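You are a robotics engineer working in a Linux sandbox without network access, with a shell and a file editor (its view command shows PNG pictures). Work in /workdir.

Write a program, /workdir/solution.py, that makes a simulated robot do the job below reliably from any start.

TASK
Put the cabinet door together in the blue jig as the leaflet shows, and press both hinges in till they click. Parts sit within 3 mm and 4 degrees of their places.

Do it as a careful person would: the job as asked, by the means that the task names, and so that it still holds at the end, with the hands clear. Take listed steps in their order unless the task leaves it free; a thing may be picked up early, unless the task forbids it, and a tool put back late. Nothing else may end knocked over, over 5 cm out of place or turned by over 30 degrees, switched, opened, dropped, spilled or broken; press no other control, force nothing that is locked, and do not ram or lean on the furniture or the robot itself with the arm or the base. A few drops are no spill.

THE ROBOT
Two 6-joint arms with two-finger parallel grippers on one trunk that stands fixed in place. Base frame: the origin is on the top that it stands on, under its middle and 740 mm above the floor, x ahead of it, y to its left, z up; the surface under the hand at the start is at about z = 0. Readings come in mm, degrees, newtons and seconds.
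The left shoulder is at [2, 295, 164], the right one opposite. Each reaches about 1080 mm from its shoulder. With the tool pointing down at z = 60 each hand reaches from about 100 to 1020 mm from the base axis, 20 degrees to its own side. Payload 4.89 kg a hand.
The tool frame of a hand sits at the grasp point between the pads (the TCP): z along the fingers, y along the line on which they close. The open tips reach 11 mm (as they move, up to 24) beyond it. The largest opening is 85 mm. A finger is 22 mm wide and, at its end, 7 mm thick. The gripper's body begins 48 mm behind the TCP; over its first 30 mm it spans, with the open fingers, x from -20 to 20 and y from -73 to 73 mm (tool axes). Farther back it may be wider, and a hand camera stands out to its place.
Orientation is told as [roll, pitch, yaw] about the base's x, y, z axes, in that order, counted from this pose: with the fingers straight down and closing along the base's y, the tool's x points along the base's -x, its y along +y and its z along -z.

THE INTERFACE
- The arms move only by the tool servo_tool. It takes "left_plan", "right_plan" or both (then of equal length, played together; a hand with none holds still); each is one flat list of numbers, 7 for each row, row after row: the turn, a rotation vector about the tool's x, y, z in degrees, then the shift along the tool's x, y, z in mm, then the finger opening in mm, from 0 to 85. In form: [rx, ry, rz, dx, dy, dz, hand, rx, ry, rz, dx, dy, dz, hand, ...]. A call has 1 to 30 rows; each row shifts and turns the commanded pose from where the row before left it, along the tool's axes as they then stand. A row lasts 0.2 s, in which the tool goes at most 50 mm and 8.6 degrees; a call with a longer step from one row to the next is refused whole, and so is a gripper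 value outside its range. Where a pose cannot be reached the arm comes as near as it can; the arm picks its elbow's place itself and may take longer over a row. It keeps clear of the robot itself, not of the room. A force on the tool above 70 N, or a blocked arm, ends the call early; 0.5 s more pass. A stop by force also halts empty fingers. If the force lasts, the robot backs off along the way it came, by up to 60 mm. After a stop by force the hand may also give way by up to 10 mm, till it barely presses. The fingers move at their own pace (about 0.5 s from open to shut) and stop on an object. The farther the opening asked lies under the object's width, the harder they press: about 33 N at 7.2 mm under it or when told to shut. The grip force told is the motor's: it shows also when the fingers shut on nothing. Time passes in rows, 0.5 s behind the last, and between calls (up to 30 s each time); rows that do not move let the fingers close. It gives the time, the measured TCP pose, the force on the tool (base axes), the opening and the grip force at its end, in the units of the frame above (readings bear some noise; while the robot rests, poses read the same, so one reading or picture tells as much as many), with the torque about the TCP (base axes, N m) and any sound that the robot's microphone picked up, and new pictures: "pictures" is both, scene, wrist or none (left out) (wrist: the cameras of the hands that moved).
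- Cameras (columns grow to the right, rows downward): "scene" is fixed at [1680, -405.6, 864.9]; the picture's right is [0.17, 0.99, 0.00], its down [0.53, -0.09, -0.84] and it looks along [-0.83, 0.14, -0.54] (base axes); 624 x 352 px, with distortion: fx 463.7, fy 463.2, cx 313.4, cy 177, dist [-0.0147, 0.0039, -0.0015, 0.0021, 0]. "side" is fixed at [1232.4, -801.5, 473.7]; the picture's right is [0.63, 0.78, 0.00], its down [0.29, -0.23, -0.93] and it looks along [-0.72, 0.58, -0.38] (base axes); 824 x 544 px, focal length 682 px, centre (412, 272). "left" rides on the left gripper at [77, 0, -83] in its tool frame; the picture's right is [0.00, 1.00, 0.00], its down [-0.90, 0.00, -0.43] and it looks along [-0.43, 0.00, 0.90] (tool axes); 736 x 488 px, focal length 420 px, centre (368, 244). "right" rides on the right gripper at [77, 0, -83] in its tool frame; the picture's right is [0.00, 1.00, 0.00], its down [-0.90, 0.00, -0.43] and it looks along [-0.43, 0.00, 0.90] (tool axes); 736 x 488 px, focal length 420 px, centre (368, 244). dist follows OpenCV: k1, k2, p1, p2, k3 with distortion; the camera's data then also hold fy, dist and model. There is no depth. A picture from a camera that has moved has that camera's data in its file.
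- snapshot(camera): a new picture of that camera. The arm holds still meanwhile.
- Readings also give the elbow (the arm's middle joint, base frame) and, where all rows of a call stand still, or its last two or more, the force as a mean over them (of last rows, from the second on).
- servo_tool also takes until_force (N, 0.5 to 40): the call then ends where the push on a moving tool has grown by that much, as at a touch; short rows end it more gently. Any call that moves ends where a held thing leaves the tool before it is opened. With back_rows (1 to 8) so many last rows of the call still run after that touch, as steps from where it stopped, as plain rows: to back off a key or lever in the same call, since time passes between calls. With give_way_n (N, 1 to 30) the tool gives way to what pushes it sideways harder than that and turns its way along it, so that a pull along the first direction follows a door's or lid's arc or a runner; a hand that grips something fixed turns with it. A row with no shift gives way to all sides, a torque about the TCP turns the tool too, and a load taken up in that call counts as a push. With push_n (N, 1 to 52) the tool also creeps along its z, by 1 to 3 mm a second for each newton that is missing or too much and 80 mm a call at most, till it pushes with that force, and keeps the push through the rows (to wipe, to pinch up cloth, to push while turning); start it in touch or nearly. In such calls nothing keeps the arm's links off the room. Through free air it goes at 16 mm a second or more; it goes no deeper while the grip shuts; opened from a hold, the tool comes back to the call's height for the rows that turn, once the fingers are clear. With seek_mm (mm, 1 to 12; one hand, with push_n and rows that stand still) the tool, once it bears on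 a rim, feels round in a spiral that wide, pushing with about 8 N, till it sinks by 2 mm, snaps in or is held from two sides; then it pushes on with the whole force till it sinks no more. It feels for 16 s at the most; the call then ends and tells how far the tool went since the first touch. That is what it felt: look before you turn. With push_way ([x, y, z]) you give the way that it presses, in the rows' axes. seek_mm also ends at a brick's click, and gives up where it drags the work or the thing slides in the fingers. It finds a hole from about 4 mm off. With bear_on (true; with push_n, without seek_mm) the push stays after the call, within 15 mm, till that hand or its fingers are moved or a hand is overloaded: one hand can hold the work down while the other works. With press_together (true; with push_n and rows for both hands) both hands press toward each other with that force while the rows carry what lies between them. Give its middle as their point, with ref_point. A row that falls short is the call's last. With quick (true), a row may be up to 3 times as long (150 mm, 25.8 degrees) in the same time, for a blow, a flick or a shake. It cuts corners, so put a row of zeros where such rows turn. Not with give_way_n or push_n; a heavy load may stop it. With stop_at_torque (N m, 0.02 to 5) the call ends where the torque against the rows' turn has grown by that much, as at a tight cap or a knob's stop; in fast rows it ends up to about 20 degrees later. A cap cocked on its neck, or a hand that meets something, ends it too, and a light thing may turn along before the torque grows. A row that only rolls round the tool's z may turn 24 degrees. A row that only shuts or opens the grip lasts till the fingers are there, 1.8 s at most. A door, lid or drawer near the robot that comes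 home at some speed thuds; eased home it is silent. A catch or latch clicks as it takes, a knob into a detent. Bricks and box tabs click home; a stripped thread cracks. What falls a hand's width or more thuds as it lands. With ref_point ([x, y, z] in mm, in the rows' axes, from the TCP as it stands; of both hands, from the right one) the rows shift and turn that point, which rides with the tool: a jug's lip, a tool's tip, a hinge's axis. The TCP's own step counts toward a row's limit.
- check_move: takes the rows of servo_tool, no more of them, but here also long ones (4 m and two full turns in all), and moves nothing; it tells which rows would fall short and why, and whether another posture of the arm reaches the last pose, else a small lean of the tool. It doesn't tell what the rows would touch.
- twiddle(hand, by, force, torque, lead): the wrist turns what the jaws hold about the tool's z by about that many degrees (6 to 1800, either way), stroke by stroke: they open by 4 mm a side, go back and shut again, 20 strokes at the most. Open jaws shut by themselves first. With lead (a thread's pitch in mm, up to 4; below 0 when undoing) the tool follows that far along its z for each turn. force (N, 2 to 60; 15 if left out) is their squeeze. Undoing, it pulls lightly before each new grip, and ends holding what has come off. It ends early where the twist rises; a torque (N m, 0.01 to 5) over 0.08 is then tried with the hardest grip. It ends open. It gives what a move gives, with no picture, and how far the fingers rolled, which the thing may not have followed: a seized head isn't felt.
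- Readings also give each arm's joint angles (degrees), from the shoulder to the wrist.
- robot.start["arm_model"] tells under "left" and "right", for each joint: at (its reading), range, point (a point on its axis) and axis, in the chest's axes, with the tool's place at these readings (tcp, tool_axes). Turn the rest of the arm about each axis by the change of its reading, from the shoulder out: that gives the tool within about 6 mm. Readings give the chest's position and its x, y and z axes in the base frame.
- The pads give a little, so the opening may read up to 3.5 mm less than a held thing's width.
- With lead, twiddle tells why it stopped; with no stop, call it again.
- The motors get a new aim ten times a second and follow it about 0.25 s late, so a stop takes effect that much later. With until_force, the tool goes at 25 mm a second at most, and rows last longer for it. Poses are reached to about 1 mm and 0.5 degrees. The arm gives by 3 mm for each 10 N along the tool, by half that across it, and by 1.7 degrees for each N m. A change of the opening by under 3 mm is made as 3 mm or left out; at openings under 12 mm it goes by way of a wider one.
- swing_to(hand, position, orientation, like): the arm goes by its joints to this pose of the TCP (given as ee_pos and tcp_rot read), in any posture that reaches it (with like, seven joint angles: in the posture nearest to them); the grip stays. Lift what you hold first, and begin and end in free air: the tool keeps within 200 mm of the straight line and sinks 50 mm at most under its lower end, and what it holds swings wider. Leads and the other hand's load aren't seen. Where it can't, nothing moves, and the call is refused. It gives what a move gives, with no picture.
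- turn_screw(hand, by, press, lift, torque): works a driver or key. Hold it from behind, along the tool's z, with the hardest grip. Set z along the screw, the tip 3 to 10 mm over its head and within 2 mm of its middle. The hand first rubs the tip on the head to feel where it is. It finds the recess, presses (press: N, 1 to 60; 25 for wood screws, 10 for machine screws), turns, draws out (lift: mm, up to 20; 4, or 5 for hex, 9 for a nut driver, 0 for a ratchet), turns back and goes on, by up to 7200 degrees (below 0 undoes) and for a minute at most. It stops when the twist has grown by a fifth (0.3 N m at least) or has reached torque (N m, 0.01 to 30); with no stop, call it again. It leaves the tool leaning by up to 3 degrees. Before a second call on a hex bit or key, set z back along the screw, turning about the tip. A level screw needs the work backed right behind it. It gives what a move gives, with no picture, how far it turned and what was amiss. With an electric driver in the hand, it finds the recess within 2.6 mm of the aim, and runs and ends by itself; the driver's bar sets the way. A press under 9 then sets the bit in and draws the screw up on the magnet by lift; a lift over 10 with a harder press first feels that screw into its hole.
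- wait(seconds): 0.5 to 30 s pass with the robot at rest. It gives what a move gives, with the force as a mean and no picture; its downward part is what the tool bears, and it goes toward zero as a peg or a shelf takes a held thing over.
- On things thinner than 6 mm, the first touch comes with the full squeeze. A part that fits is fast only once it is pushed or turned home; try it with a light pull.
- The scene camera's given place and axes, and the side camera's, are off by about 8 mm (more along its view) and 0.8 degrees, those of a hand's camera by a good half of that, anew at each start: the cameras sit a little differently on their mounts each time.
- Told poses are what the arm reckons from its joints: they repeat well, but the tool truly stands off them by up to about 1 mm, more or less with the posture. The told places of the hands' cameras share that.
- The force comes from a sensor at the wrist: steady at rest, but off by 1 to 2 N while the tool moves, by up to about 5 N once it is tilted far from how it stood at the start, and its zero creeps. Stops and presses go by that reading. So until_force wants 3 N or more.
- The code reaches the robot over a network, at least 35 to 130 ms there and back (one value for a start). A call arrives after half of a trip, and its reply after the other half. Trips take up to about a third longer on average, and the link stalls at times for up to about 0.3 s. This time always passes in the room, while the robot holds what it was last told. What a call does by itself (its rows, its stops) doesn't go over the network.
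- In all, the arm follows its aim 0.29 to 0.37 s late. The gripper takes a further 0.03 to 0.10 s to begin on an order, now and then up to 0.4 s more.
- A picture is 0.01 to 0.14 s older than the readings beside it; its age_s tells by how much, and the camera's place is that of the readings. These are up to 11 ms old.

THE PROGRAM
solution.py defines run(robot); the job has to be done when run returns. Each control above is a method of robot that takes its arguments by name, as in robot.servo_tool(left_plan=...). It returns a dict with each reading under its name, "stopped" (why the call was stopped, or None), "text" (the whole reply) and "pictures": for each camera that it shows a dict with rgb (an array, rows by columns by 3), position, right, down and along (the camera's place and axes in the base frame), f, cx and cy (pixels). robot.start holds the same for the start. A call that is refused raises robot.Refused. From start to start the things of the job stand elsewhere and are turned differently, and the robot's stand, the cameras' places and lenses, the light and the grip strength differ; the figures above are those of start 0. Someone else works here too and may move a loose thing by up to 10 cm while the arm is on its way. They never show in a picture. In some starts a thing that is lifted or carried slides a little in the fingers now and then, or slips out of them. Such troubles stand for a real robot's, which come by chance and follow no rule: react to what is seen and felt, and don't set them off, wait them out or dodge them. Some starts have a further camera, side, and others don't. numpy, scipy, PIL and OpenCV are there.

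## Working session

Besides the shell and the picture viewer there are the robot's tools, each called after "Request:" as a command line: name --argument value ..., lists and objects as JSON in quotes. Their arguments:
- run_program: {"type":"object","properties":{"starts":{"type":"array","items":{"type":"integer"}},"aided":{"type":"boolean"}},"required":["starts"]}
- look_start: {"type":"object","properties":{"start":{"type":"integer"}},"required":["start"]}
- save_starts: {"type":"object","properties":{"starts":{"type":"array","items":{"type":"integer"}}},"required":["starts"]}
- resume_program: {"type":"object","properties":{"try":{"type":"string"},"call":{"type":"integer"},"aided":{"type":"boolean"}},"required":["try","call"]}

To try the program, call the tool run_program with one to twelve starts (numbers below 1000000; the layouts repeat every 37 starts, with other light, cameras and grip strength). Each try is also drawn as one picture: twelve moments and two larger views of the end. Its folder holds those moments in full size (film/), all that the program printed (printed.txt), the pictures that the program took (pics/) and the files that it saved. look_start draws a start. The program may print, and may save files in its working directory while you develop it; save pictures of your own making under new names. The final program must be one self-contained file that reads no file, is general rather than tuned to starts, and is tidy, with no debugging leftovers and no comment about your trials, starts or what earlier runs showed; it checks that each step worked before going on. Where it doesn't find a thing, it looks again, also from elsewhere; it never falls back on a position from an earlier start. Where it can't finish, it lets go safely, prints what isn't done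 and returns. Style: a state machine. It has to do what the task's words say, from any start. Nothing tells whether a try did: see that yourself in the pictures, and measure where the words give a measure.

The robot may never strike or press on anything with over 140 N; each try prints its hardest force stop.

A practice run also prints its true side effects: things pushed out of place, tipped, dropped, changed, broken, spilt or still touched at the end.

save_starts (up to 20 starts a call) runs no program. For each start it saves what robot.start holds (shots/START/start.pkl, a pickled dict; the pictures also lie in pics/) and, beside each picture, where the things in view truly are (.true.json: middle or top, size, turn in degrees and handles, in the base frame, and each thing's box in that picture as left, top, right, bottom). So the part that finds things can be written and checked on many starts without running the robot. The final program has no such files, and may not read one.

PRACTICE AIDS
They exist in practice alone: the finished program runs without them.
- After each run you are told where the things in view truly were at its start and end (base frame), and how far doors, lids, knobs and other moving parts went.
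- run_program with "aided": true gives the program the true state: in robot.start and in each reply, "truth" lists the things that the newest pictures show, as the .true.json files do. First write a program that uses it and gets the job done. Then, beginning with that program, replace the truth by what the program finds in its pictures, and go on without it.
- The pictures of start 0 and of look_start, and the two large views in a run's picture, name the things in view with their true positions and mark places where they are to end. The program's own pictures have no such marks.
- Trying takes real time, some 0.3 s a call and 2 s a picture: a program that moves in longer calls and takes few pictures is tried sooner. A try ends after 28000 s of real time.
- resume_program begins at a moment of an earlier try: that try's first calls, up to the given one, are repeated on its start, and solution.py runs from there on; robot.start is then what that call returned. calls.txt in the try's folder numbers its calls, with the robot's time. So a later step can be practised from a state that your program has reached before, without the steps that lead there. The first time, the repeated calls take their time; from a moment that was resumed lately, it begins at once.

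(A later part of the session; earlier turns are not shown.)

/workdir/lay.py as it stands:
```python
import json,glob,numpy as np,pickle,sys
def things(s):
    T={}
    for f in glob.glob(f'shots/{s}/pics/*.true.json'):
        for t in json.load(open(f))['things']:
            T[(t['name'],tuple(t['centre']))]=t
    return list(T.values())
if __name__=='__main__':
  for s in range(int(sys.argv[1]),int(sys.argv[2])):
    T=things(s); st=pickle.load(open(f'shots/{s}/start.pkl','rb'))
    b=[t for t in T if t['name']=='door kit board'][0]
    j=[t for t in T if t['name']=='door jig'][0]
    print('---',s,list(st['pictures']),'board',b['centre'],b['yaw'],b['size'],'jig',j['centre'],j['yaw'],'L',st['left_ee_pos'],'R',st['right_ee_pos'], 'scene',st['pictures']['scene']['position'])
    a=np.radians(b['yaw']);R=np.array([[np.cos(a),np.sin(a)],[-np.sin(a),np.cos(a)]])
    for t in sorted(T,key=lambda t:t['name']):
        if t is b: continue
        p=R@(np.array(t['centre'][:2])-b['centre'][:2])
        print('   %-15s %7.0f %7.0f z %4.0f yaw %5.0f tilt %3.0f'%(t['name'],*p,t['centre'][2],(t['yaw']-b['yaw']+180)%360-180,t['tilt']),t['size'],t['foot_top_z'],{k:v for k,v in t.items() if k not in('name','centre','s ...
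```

```bash
cd /workdir; python3 lay.py 20 27 | grep -v -e 'door jig' -e 'door panel' -e 'bored' ; python3 -c "
import cv2,numpy as np
ims=[cv2.imread(f'shots/{s}/pics/000_scene.png') for s in range(12)]
ims=[cv2.resize(i,(624,352)) for i in ims]
cv2.imwrite('pics/m.png',np.vstack([np.hstack(ims[i:i+3]) for i in range(0,12,3)]))
"
```

```text
--- 20 ['scene', 'right', 'left', 'side'] board [534.0, -187.0, 17.0] 135.0 [820.0, 320.0, 34.0] jig [484.0, -237.0, 119.0] 135.0 L [559.8, 43.0, 374.9] R [584.6, -543.0, 327.1] scene [ 137.1  142.3 1005.5]
   carton leaflet     -185     522 z  133 yaw  -180 tilt   0 [420.0, 193.0, 265.0] [0.0, 265.0] 
   door leaflet       -346     269 z  133 yaw     0 tilt   0 [420.0, 193.0, 265.0] [0.0, 265.0] 
   plain stile           0     -58 z   41 yaw     0 tilt   0 [300.0, 19.0, 57.0] [12.0, 69.0] 
   press-in hinge      386     -64 z   24 yaw  -159 tilt  17 [62.0, 82.0, 29.0] [-2.0, 50.0] 
   press-in hinge      250     107 z   24 yaw   109 tilt  17 [62.0, 82.0, 29.0] [-2.0, 50.0] 
   tenoned rail       -456     -86 z   16 yaw   -94 tilt  97 [57.0, 19.0, 124.0] [-1.0, 33.0] 
   tenoned rail       -223     -10 z   22 yaw  -122 tilt  90 [57.0, 19.0, 124.0] [12.0, 31.0] 
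--- 21 ['scene', 'right', 'left', 'side'] board [534.0, -187.0, 17.0] 135.0 [820.0, 320.0, 34.0] jig [484.0, -237.0, 119.0] 135.0 L [560.0, 34.5, 303.6] R [564.1, -405.1, 371.7] scene [1440.1 -420.1  689.4]
   door leaflet       -339     287 z  133 yaw     4 tilt   0 [420.0, 193.0, 265.0] [0.0, 265.0] 
   plain stile           0     -58 z   41 yaw     0 tilt   0 [300.0, 19.0, 57.0] [12.0, 69.0] 
   press-in hinge      294     -30 z   29 yaw    16 tilt   3 [62.0, 82.0, 29.0] [11.0, 46.0] 
   press-in hinge      400     -94 z   24 yaw   170 tilt  17 [62.0, 82.0, 29.0] [-2.0, 50.0] 
   tenoned rail       -305     -30 z   22 yaw    91 tilt  90 [57.0, 19.0, 124.0] [12.0, 31.0] 
   tenoned rail       -398     -90 z   22 yaw     6 tilt  90 [57.0, 19.0, 124.0] [12.0, 31.0] 
--- 22 ['scene', 'right', 'left', 'side'] board [534.0, -187.0, 17.0] 135.0 [820.0, 320.0, 34.0] jig [484.0, -237.0, 119.0] 135.0 L [459.3, 120.2, 387.2] R [563.7, -377.9, 336.2] scene [1200.9 -263.1 1009.5]
   door leaflet       -359     295 z  133 yaw     5 tilt   0 [420.0, 193.0, 265.0] [0.0, 265.0] 
   plain stile           0     -58 z   41 yaw     0 tilt   0 [300.0, 19.0, 57.0] [12.0, 69.0] 
   press-in hinge      235     -86 z   29 yaw  -180 tilt   0 [62.0, 82.0, 29.0] [15.0, 44.0] 
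   press-in hinge      325     -86 z   29 yaw  -180 tilt   0 [62.0, 82.0, 29.0] [15.0, 44.0] 
   tenoned rail       -275      19 z   22 yaw    93 tilt  90 [57.0, 19.0, 124.0] [12.0, 31.0] 
   tenoned rail       -446    -125 z   17 yaw    86 tilt  98 [57.0, 19.0, 124.0] [-1.0, 35.0] Traceback (most recent call last):
  File "/workdir/lay.py", line 11, in <module>
    b=[t for t in T if t['name']=='door kit board'][0]
      ~~~~~~~~~~~~~~~~~~~~~~~~~~~~~~~~~~~~~~~~~~~~~^^^
IndexError: list index out of range
```

View /workdir/pics/m.png

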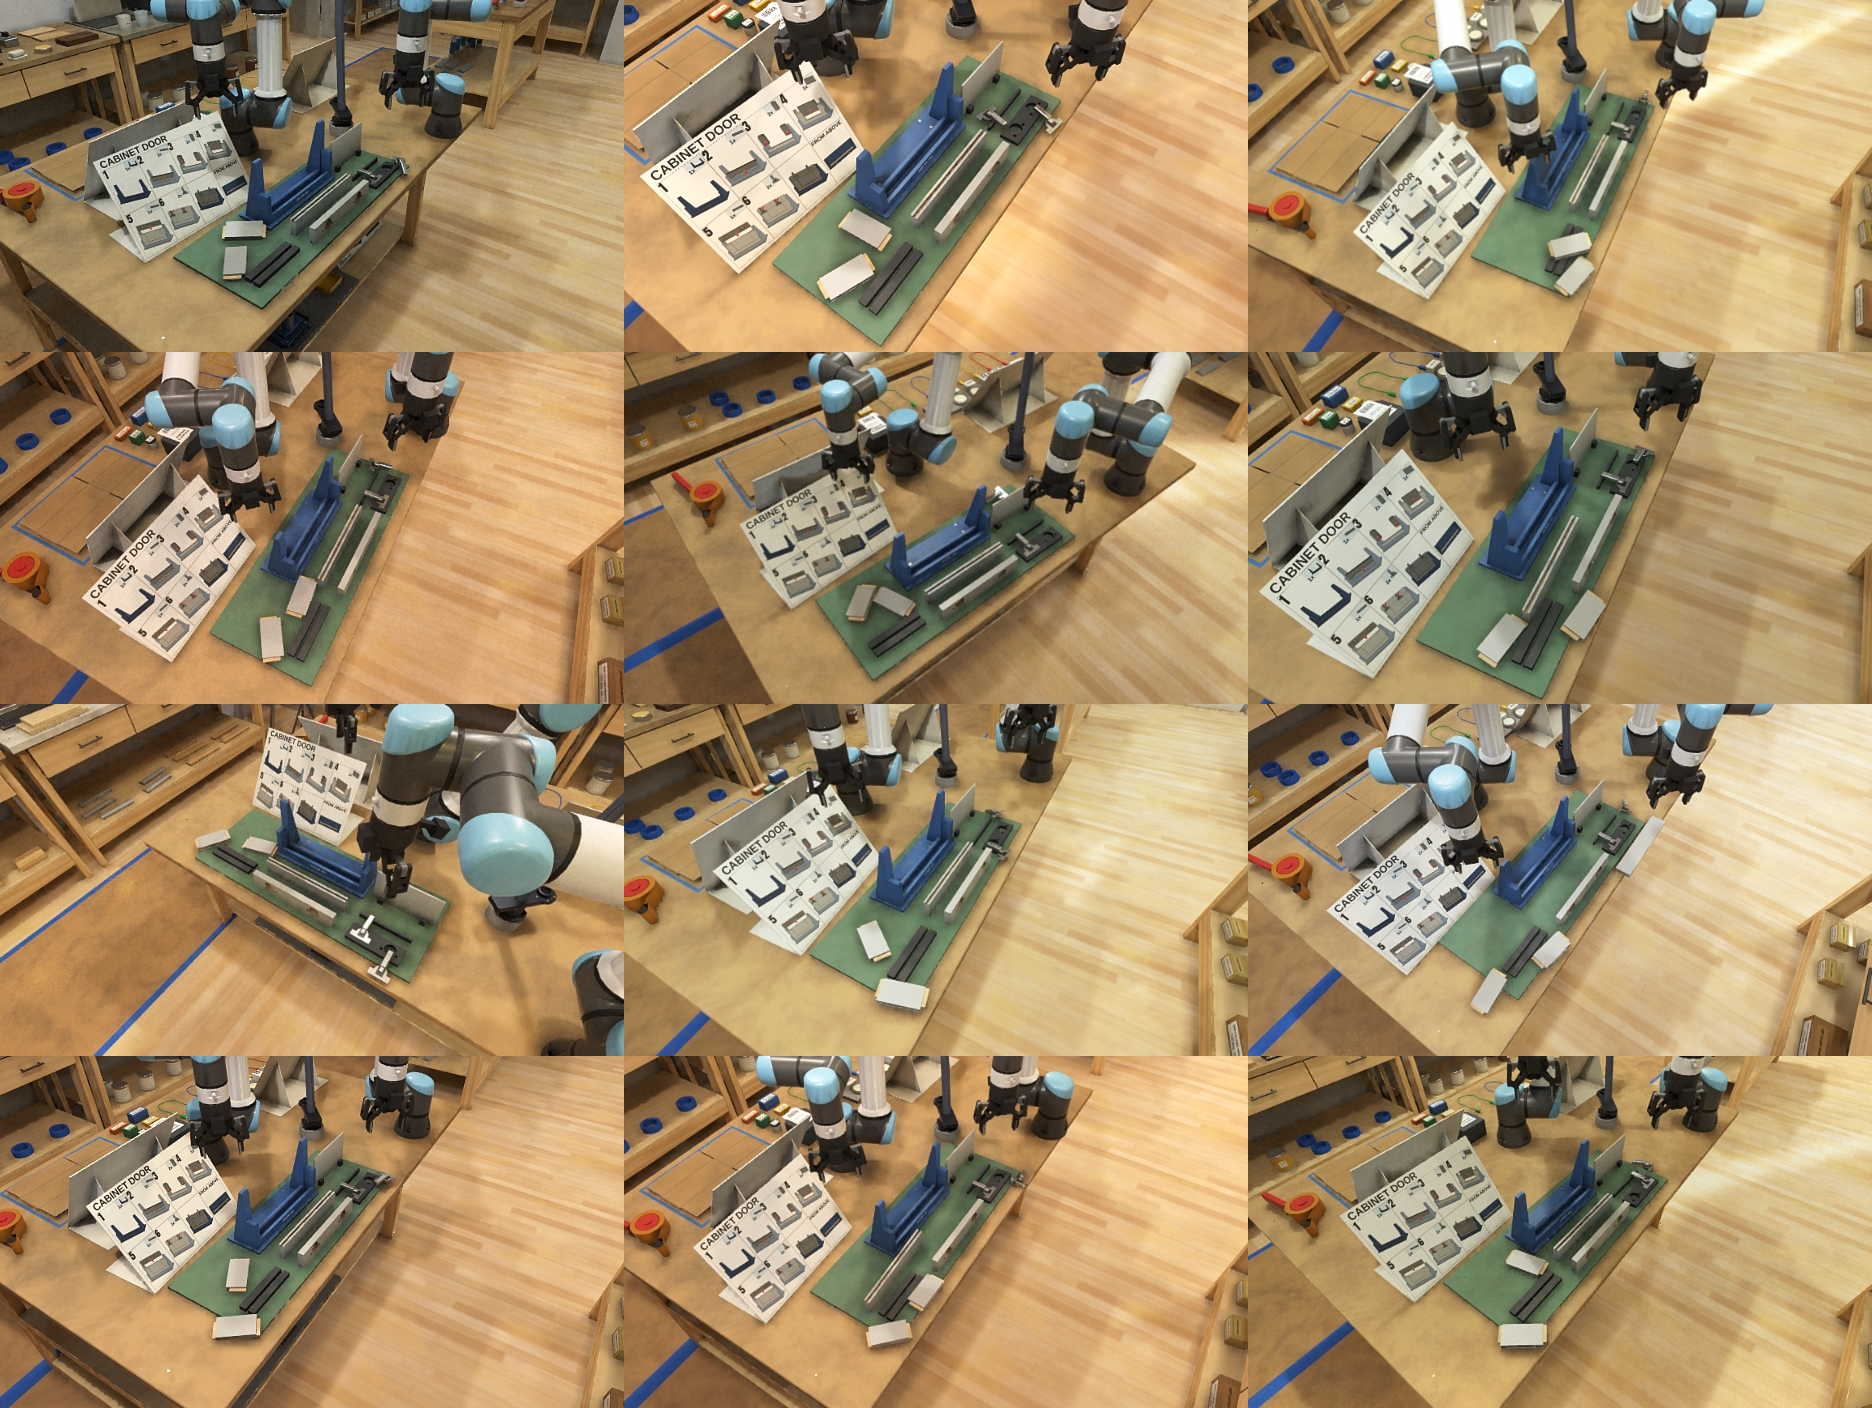

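```bash
cd /workdir; mkdir -p dev; cat > dev/base.py <<'E'
import numpy as np, cv2, pickle
from scipy.spatial.transform import Rotation as Rot
DOWN=np.diag([-1.,1.,-1.])
def unit(v):
    v=np.asarray(v,float); return v/np.linalg.norm(v)
def rot(axis,deg): return Rot.from_rotvec(unit(axis)*np.radians(deg)).as_matrix()
def rpy2R(r): return Rot.from_euler('xyz',r,degrees=True).as_matrix()@DOWN
def R2rpy(R): return Rot.from_matrix(R@DOWN).as_euler('xyz',degrees=True)
CAMP=np.array([77.,0,-83]); 
_al=unit([-0.4288,0,0.9034]); CAMR=np.array([[0,1.,0],np.cross(_al,[0,1.,0]),_al]).T
class Bot:
    def __init__(s,robot):
        s.r=robot; s.last=robot.start; s.open={h:85. for h in('left','right')}; s.n=0
    def pose(s,h): return np.array(s.last[h+'_ee_pos'],float),rpy2R(s.last[h+'_tcp_rot'])
    def rows(s,p0,R0,p1,R1,op,step=45,astep=8):
        rv=Rot.from_matrix(R0.T@R1).as_rotvec()
        n=int(max(1,np.ceil(np.linalg.norm(p1-p0)/step),np.ceil(np.degrees(np.linalg.norm(rv))/astep)))
        out=[];R=R0;d=Rot.from_rotvec(rv/n).as_matrix()
        for i in range(n):
            out.append([*np.degrees(rv/n),*(R.T@(p1-p0)/n),op]);R=R@d
        return out
    def go(s,h,p,R=None,op=None,step=45,astep=8,**kw):
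        p0,R0=s.pose(h)
        if R is None:R=R0
        if op is not None:s.open[h]=op
        rows=s.rows(p0,R0,np.array(p,float),R,s.open[h],step,astep)
        for i in range(0,len(rows),30):
            s.last=s.r.servo_tool(**{h+'_plan':[float(x) for r in rows[i:i+30] for x in r]},**kw)
        q,Q=s.pose(h)
        print('go',h,np.round(p,1),'err',np.round(q-p,1),np.round(np.degrees(Rot.from_matrix(Q@R.T).as_rotvec()),1),'F',s.last[h+'_ft_force'],'op',s.last[h+'_opening'],'stop',s.last['stopped'],'J',s.last[h+'_joint angles'],'t',s.last['time_s'])
        return s.last
    def swing(s,h,p,R,**kw):
        s.last=s.r.swing_to(hand=h,position=[float(x) for x in p],orientation=[float(x) for x in R2rpy(R)],**kw)
        print('swing',h,np.round(p),s.last[h+'_ee_pos'],s.last[h+'_joint angles'],s.last['stopped'])
    def snap(s,c):
        r=s.r.snapshot(camera=c); return r['pictures'][c]
def cam_pose(eye,target,down):
    al=unit(np.array(target,float)-eye); r=unit(np.cross(down,al)); d=np.cross(al,r)
    R=np.array([r,d,al]).T@CAMR.T
    return np.array(eye,float)-R@CAMP,R
E
cat > dev/e1.py <<'E'
def run(robot):
    b=Bot(robot)
    print(robot.start['truth'])
    O=np.array([499.,-223,0]);U=unit([-1,1,0]);V=unit([-1,-1,0]);Z=np.array([0,0,1.])
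    def W(u,v,z): return O+U*u+V*v+Z*z
    def look(h,e,t,d):
        p,R=cam_pose(W(*e),W(*t),d)
        try:
            b.go(h,p,R); b.snap(h)
        except robot.Refused as ex: print('refused',ex)
    b.go('left',[450,350,400])
    look('right',(-248,60,380),(-248,250,130),V)
    look('right',(-340,110,340),(-340,250,170),V)
    look('right',(-150,110,340),(-150,250,170),V)
    look('right',(-150,60,300),(-150,210,70),V)
    look('right',(-340,60,260),(-340,210,70),V)
    look('right',(-300,-40,400),(-300,-40,0),-V)
    look('right',(-100,50,420),(-100,50,0),-V)
    b.go('right',[450,-500,450])
    look('left',(0,50,450),(0,50,0),-V)
    look('left',(100,50,420),(100,50,0),-V)
    look('left',(300,-40,350),(300,-40,0),-V)
    look('left',(300,-70,230),(300,-90,0),-V)
    print(b.last['text'])
E
cat dev/base.py dev/e1.py > solution.py
```

```text
(no output)
```

Request:
run_program --starts '[0]' --aided true

```text
start 0: the program ran to its end; ended at 31 s after 24 calls; force stops 0; side effects: none; picture: runs/003_start0/film.png
truly, at the start (base frame, mm): plain stile middle [540.0, -182.0, 41.0], turned 135.0 degrees; tenoned rail middle [618.0, -426.0, 28.0], turned 172.0 degrees; tenoned rail middle [741.0, -455.0, 22.0], turned 85.0 degrees; door panel middle [262.0, -42.0, 74.0], turned 135.0 degrees; bored stile middle [587.0, -134.0, 41.0], turned -45.0 degrees; press-in hinge middle [394.0, 5.0, 29.0], turned -45.0 degrees; press-in hinge middle [342.0, 140.0, 22.0], turned 100.0 degrees; door leaflet middle [472.0, -601.0, 133.0], turned 131.0 degrees; door jig middle [449.0, -272.0, 119.0], turned 135.0 degrees; door kit board middle [499.0, -223.0, 17.0], turned 135.0 degrees
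truly, at the end (base frame, mm): plain stile middle [540.0, -182.0, 41.0], turned 135.0 degrees; tenoned rail middle [618.0, -426.0, 28.0], turned 172.0 degrees; tenoned rail middle [741.0, -455.0, 22.0], turned 85.0 degrees; door panel middle [262.0, -42.0, 74.0], turned 135.0 degrees; bored stile middle [587.0, -134.0, 41.0], turned -45.0 degrees; press-in hinge middle [394.0, 5.0, 29.0], turned -45.0 degrees; press-in hinge middle [342.0, 140.0, 22.0], turned 100.0 degrees; door kit board middle [499.0, -223.0, 17.0], turned 135.0 degrees; door jig middle [449.0, -272.0, 119.0], turned 135.0 degrees; door leaflet middle [472.0, -601.0, 133.0], turned 131.0 degrees
 100.8, 115.9] t 6.5
go right [ 594.5 -608.3  278.2] err [ 0.6 -0.3  0.3] [ 0.3 -0.3 -0.2] F [-0.3, -0.4, 1.0] op 85.2 stop None J [-27.5, 12.4, 0.0, 86.1, 94.3, 103.0, 108.2] t 8.0
go right [ 460.2 -473.9  278.2] err [-0.8  0.  -0.6] [-0.3  0.  -0.1] F [-0.7, -0.2, 1.6] op 85.2 stop None J [-19.1, -8.9, 0.0, 107.9, 92.7, 102.9, 116.7] t 9.8
go right [ 500.8 -433.3  228.1] err [-0.3  0.3  0.5] [0.  0.4 0.3] F [0.0, -0.1, 1.8] op 85.2 stop None J [-15.5, -4.0, 0.0, 110.7, 102.5, 96.9, 119.5] t 11.0
go right [ 630.8 -572.   196.3] err [ 0.5 -0.1  0.3] [ 0.2 -0.2  0.2] F [0.2, -0.9, 1.4] op 85.2 stop None J [-23.2, 18.3, 0.0, 90.5, 104.1, 101.7, 112.1] t 12.9
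go right [ 763.4 -382.8  292. ] err [ 0.9  0.2 -0.7] [-0.5 -0.  -0. ] F [-0.8, -1.1, 1.5] op 85.2 stop None J [-1.6, 43.5, 0.0, 36.4, 61.9, 108.6, -43.5] t 18.3
go right [ 558.4 -305.   312. ] err [-1.   0.2  0.3] [-0.1 -0.2 -0. ] F [0.0, -1.1, 1.5] op 85.2 stop None J [5.4, 13.6, 0.0, 78.2, 71.8, 105.9, -36.7] t 20.1
go right [ 450 -500  450] err [ 0.2 -0.1 -0.6] [ 0.2  0.1 -0.1] F [0.1, -1.6, 2.4] op 85.2 stop None J [-17.7, -4.4, 0.0, 79.4, 62.8, 112.2, -60.2] t 22.1
go left [ 487.7 -234.3  342. ] err [ 0.4  0.4 -0.4] [ 0.1 -0.1 -0.1] F [-0.3, 0.4, -0.6] op 85.2 stop None J [39.1, 39.6, 0.0, 39.6, 76.3, 64.9, 83.4] t 25.8
go left [ 417.  -163.6  312. ] err [0.3 0.1 0.6] [-0.1 -0.1 -0. ] F [-0.2, -0.1, 0.4] op 85.2 stop None J [38.3, 22.5, 0.0, 70.5, 89.9, 64.8, 82.5] t 27.2
go left [339.2  41.4 242. ] err [-1.7 -0.1  0.7] [-0.   0.1  0.2] F [-0.5, -0.2, 0.2] op 85.2 stop None J [24.2, -4.0, 0.0, 110.3, 96.8, 66.3, 67.4] t 29.3
go left [366.9  69.2 125.3] err [-0.   0.2  0.1] [ 0.2  0.2 -0.1] F [-0.5, 0.0, 0.3] op 85.2 stop None J [21.8, 3.7, 0.0, 120.7, 115.7, 71.4, 65.4] t 31.0
time_s: 31.0
left_ee_pos: [366.9, 69.4, 125.4]
left_tcp_rot: [0.3, 20.4, 45.0]
left_ft_force: [-0.5, 0.0, 0.3]
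left_ft_torque: [-0.01, -0.09, 0.02]
left_opening: 85.2
left_gripper_force: 0.1
left_joint angles: [21.8, 3.7, 0.0, 120.7, 115.7, 71.4, 65.4]
left_elbow: [83.1, 403.1, 588.1]
right_ee_pos: [450.5, -500.4, 449.0]
right_tcp_rot: [-0.1, 25.4, 44.9]
right_ft_force: [0.2, -1.2, 2.4]
right_ft_torque: [0.24, -0.07, -0.06]
right_opening: 85.2
right_gripper_force: 0.1
right_joint angles: [-17.7, -4.4, 0.0, 79.4, 62.7, 112.4, -60.1]
right_elbow: [31.0, -404.2, 588.0]
left joints allow a turn about the tool's z of: [240.0, -110.0]
chest position: [0.1, -0.1, 163.8]
chest axes: [[1.0, 0.0, 0.0], [0.0, 1.0, 0.0], [0.0, 0.0, 1.0]]
```

```bash
cd /workdir; ls runs/003_start0 runs/003_start0/*/; cat runs/003_start0/calls.txt
```

```text
runs/003_start0:
calls.txt
film
film.png
pics
printed.txt
solution.py

runs/003_start0/film/:
00_0s.png
01_7s.png
02_7s.png
03_13s.png
04_13s.png
05_18s.png
06_18s.png
07_26s.png
08_26s.png
09_31s.png
10_31s.png
11_31s.png

runs/003_start0/pics/:
000_left.json
000_left.png
000_right.json
000_right.png
000_scene.json
000_scene.png
000_side.json
000_side.png
004_right.json
004_right.png
006_right.json
006_right.png
008_right.json
008_right.png
010_right.json
010_right.png
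013_right.json
013_right.png
016_right.json
016_right.png
018_right.json
018_right.png
022_left.json
022_left.png
024_left.json
024_left.png
026_left.json
026_left.png
029_left.json
029_left.png
1 2.4 s servo_tool
2 6.5 s servo_tool
3 6.6 s snapshot
4 8.0 s servo_tool
5 8.0 s snapshot
6 9.8 s servo_tool
7 9.9 s snapshot
8 11.0 s servo_tool
9 11.1 s snapshot
10 12.9 s servo_tool
11 12.9 s snapshot
12 18.3 s servo_tool
13 18.4 s snapshot
14 20.1 s servo_tool
15 20.2 s snapshot
16 22.1 s servo_tool
17 25.8 s servo_tool
18 25.9 s snapshot
19 27.2 s servo_tool
20 27.3 s snapshot
21 29.3 s servo_tool
22 29.4 s snapshot
23 31.0 s servo_tool
24 31.1 s snapshot
```

View /workdir/runs/003_start0/pics/004_right.png

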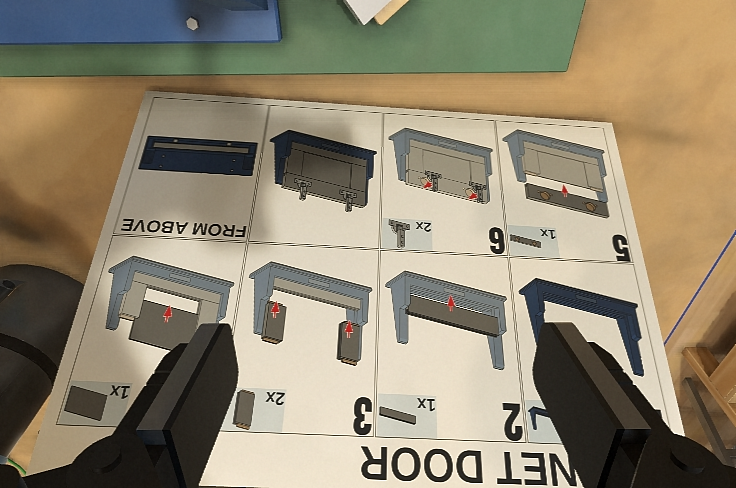

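```bash
cd /workdir; cat > dev/mont.py <<'E'
import cv2,sys,numpy as np
def mont(files,out='/workdir/pics/m.png',cols=2,scale=1.0,flip=False,label=True):
    ims=[]
    for f in files:
        i=cv2.imread(f) if isinstance(f,str) else f
        if flip:i=i[::-1,::-1].copy()
        i=cv2.resize(i,None,fx=scale,fy=scale,interpolation=cv2.INTER_CUBIC if scale>1 else cv2.INTER_AREA)
        if label and isinstance(f,str): cv2.putText(i,'/'.join(f.split('/')[-3:]).replace('/pics',''),(3,14),0,.45,(0,255,255),1)
        ims.append(i)
    H=max(i.shape[0] for i in ims);W=max(i.shape[1] for i in ims)
    ims=[cv2.copyMakeBorder(i,0,H-i.shape[0],0,W-i.shape[1],0) for i in ims]
    while len(ims)%cols: ims.append(np.zeros_like(ims[0]))
    cv2.imwrite(out,np.vstack([np.hstack(ims[i:i+cols]) for i in range(0,len(ims),cols)]))
if __name__=='__main__':
    mont(sys.argv[3:],cols=int(sys.argv[1]),scale=float(sys.argv[2]))
E
python3 -c "
import sys;sys.path.insert(0,'dev')
from mont import *
d='runs/003_start0/pics/'
mont([d+'006_right.png',d+'008_right.png',d+'013_right.png',d+'010_right.png'],flip=True,scale=1.3)
mont([d+'016_right.png',d+'018_right.png',d+'022_left.png',d+'024_left.png',d+'026_left.png',d+'029_left.png'],out='pics/m2.png',scale=1.2)
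"
```

```text
(no output)
```

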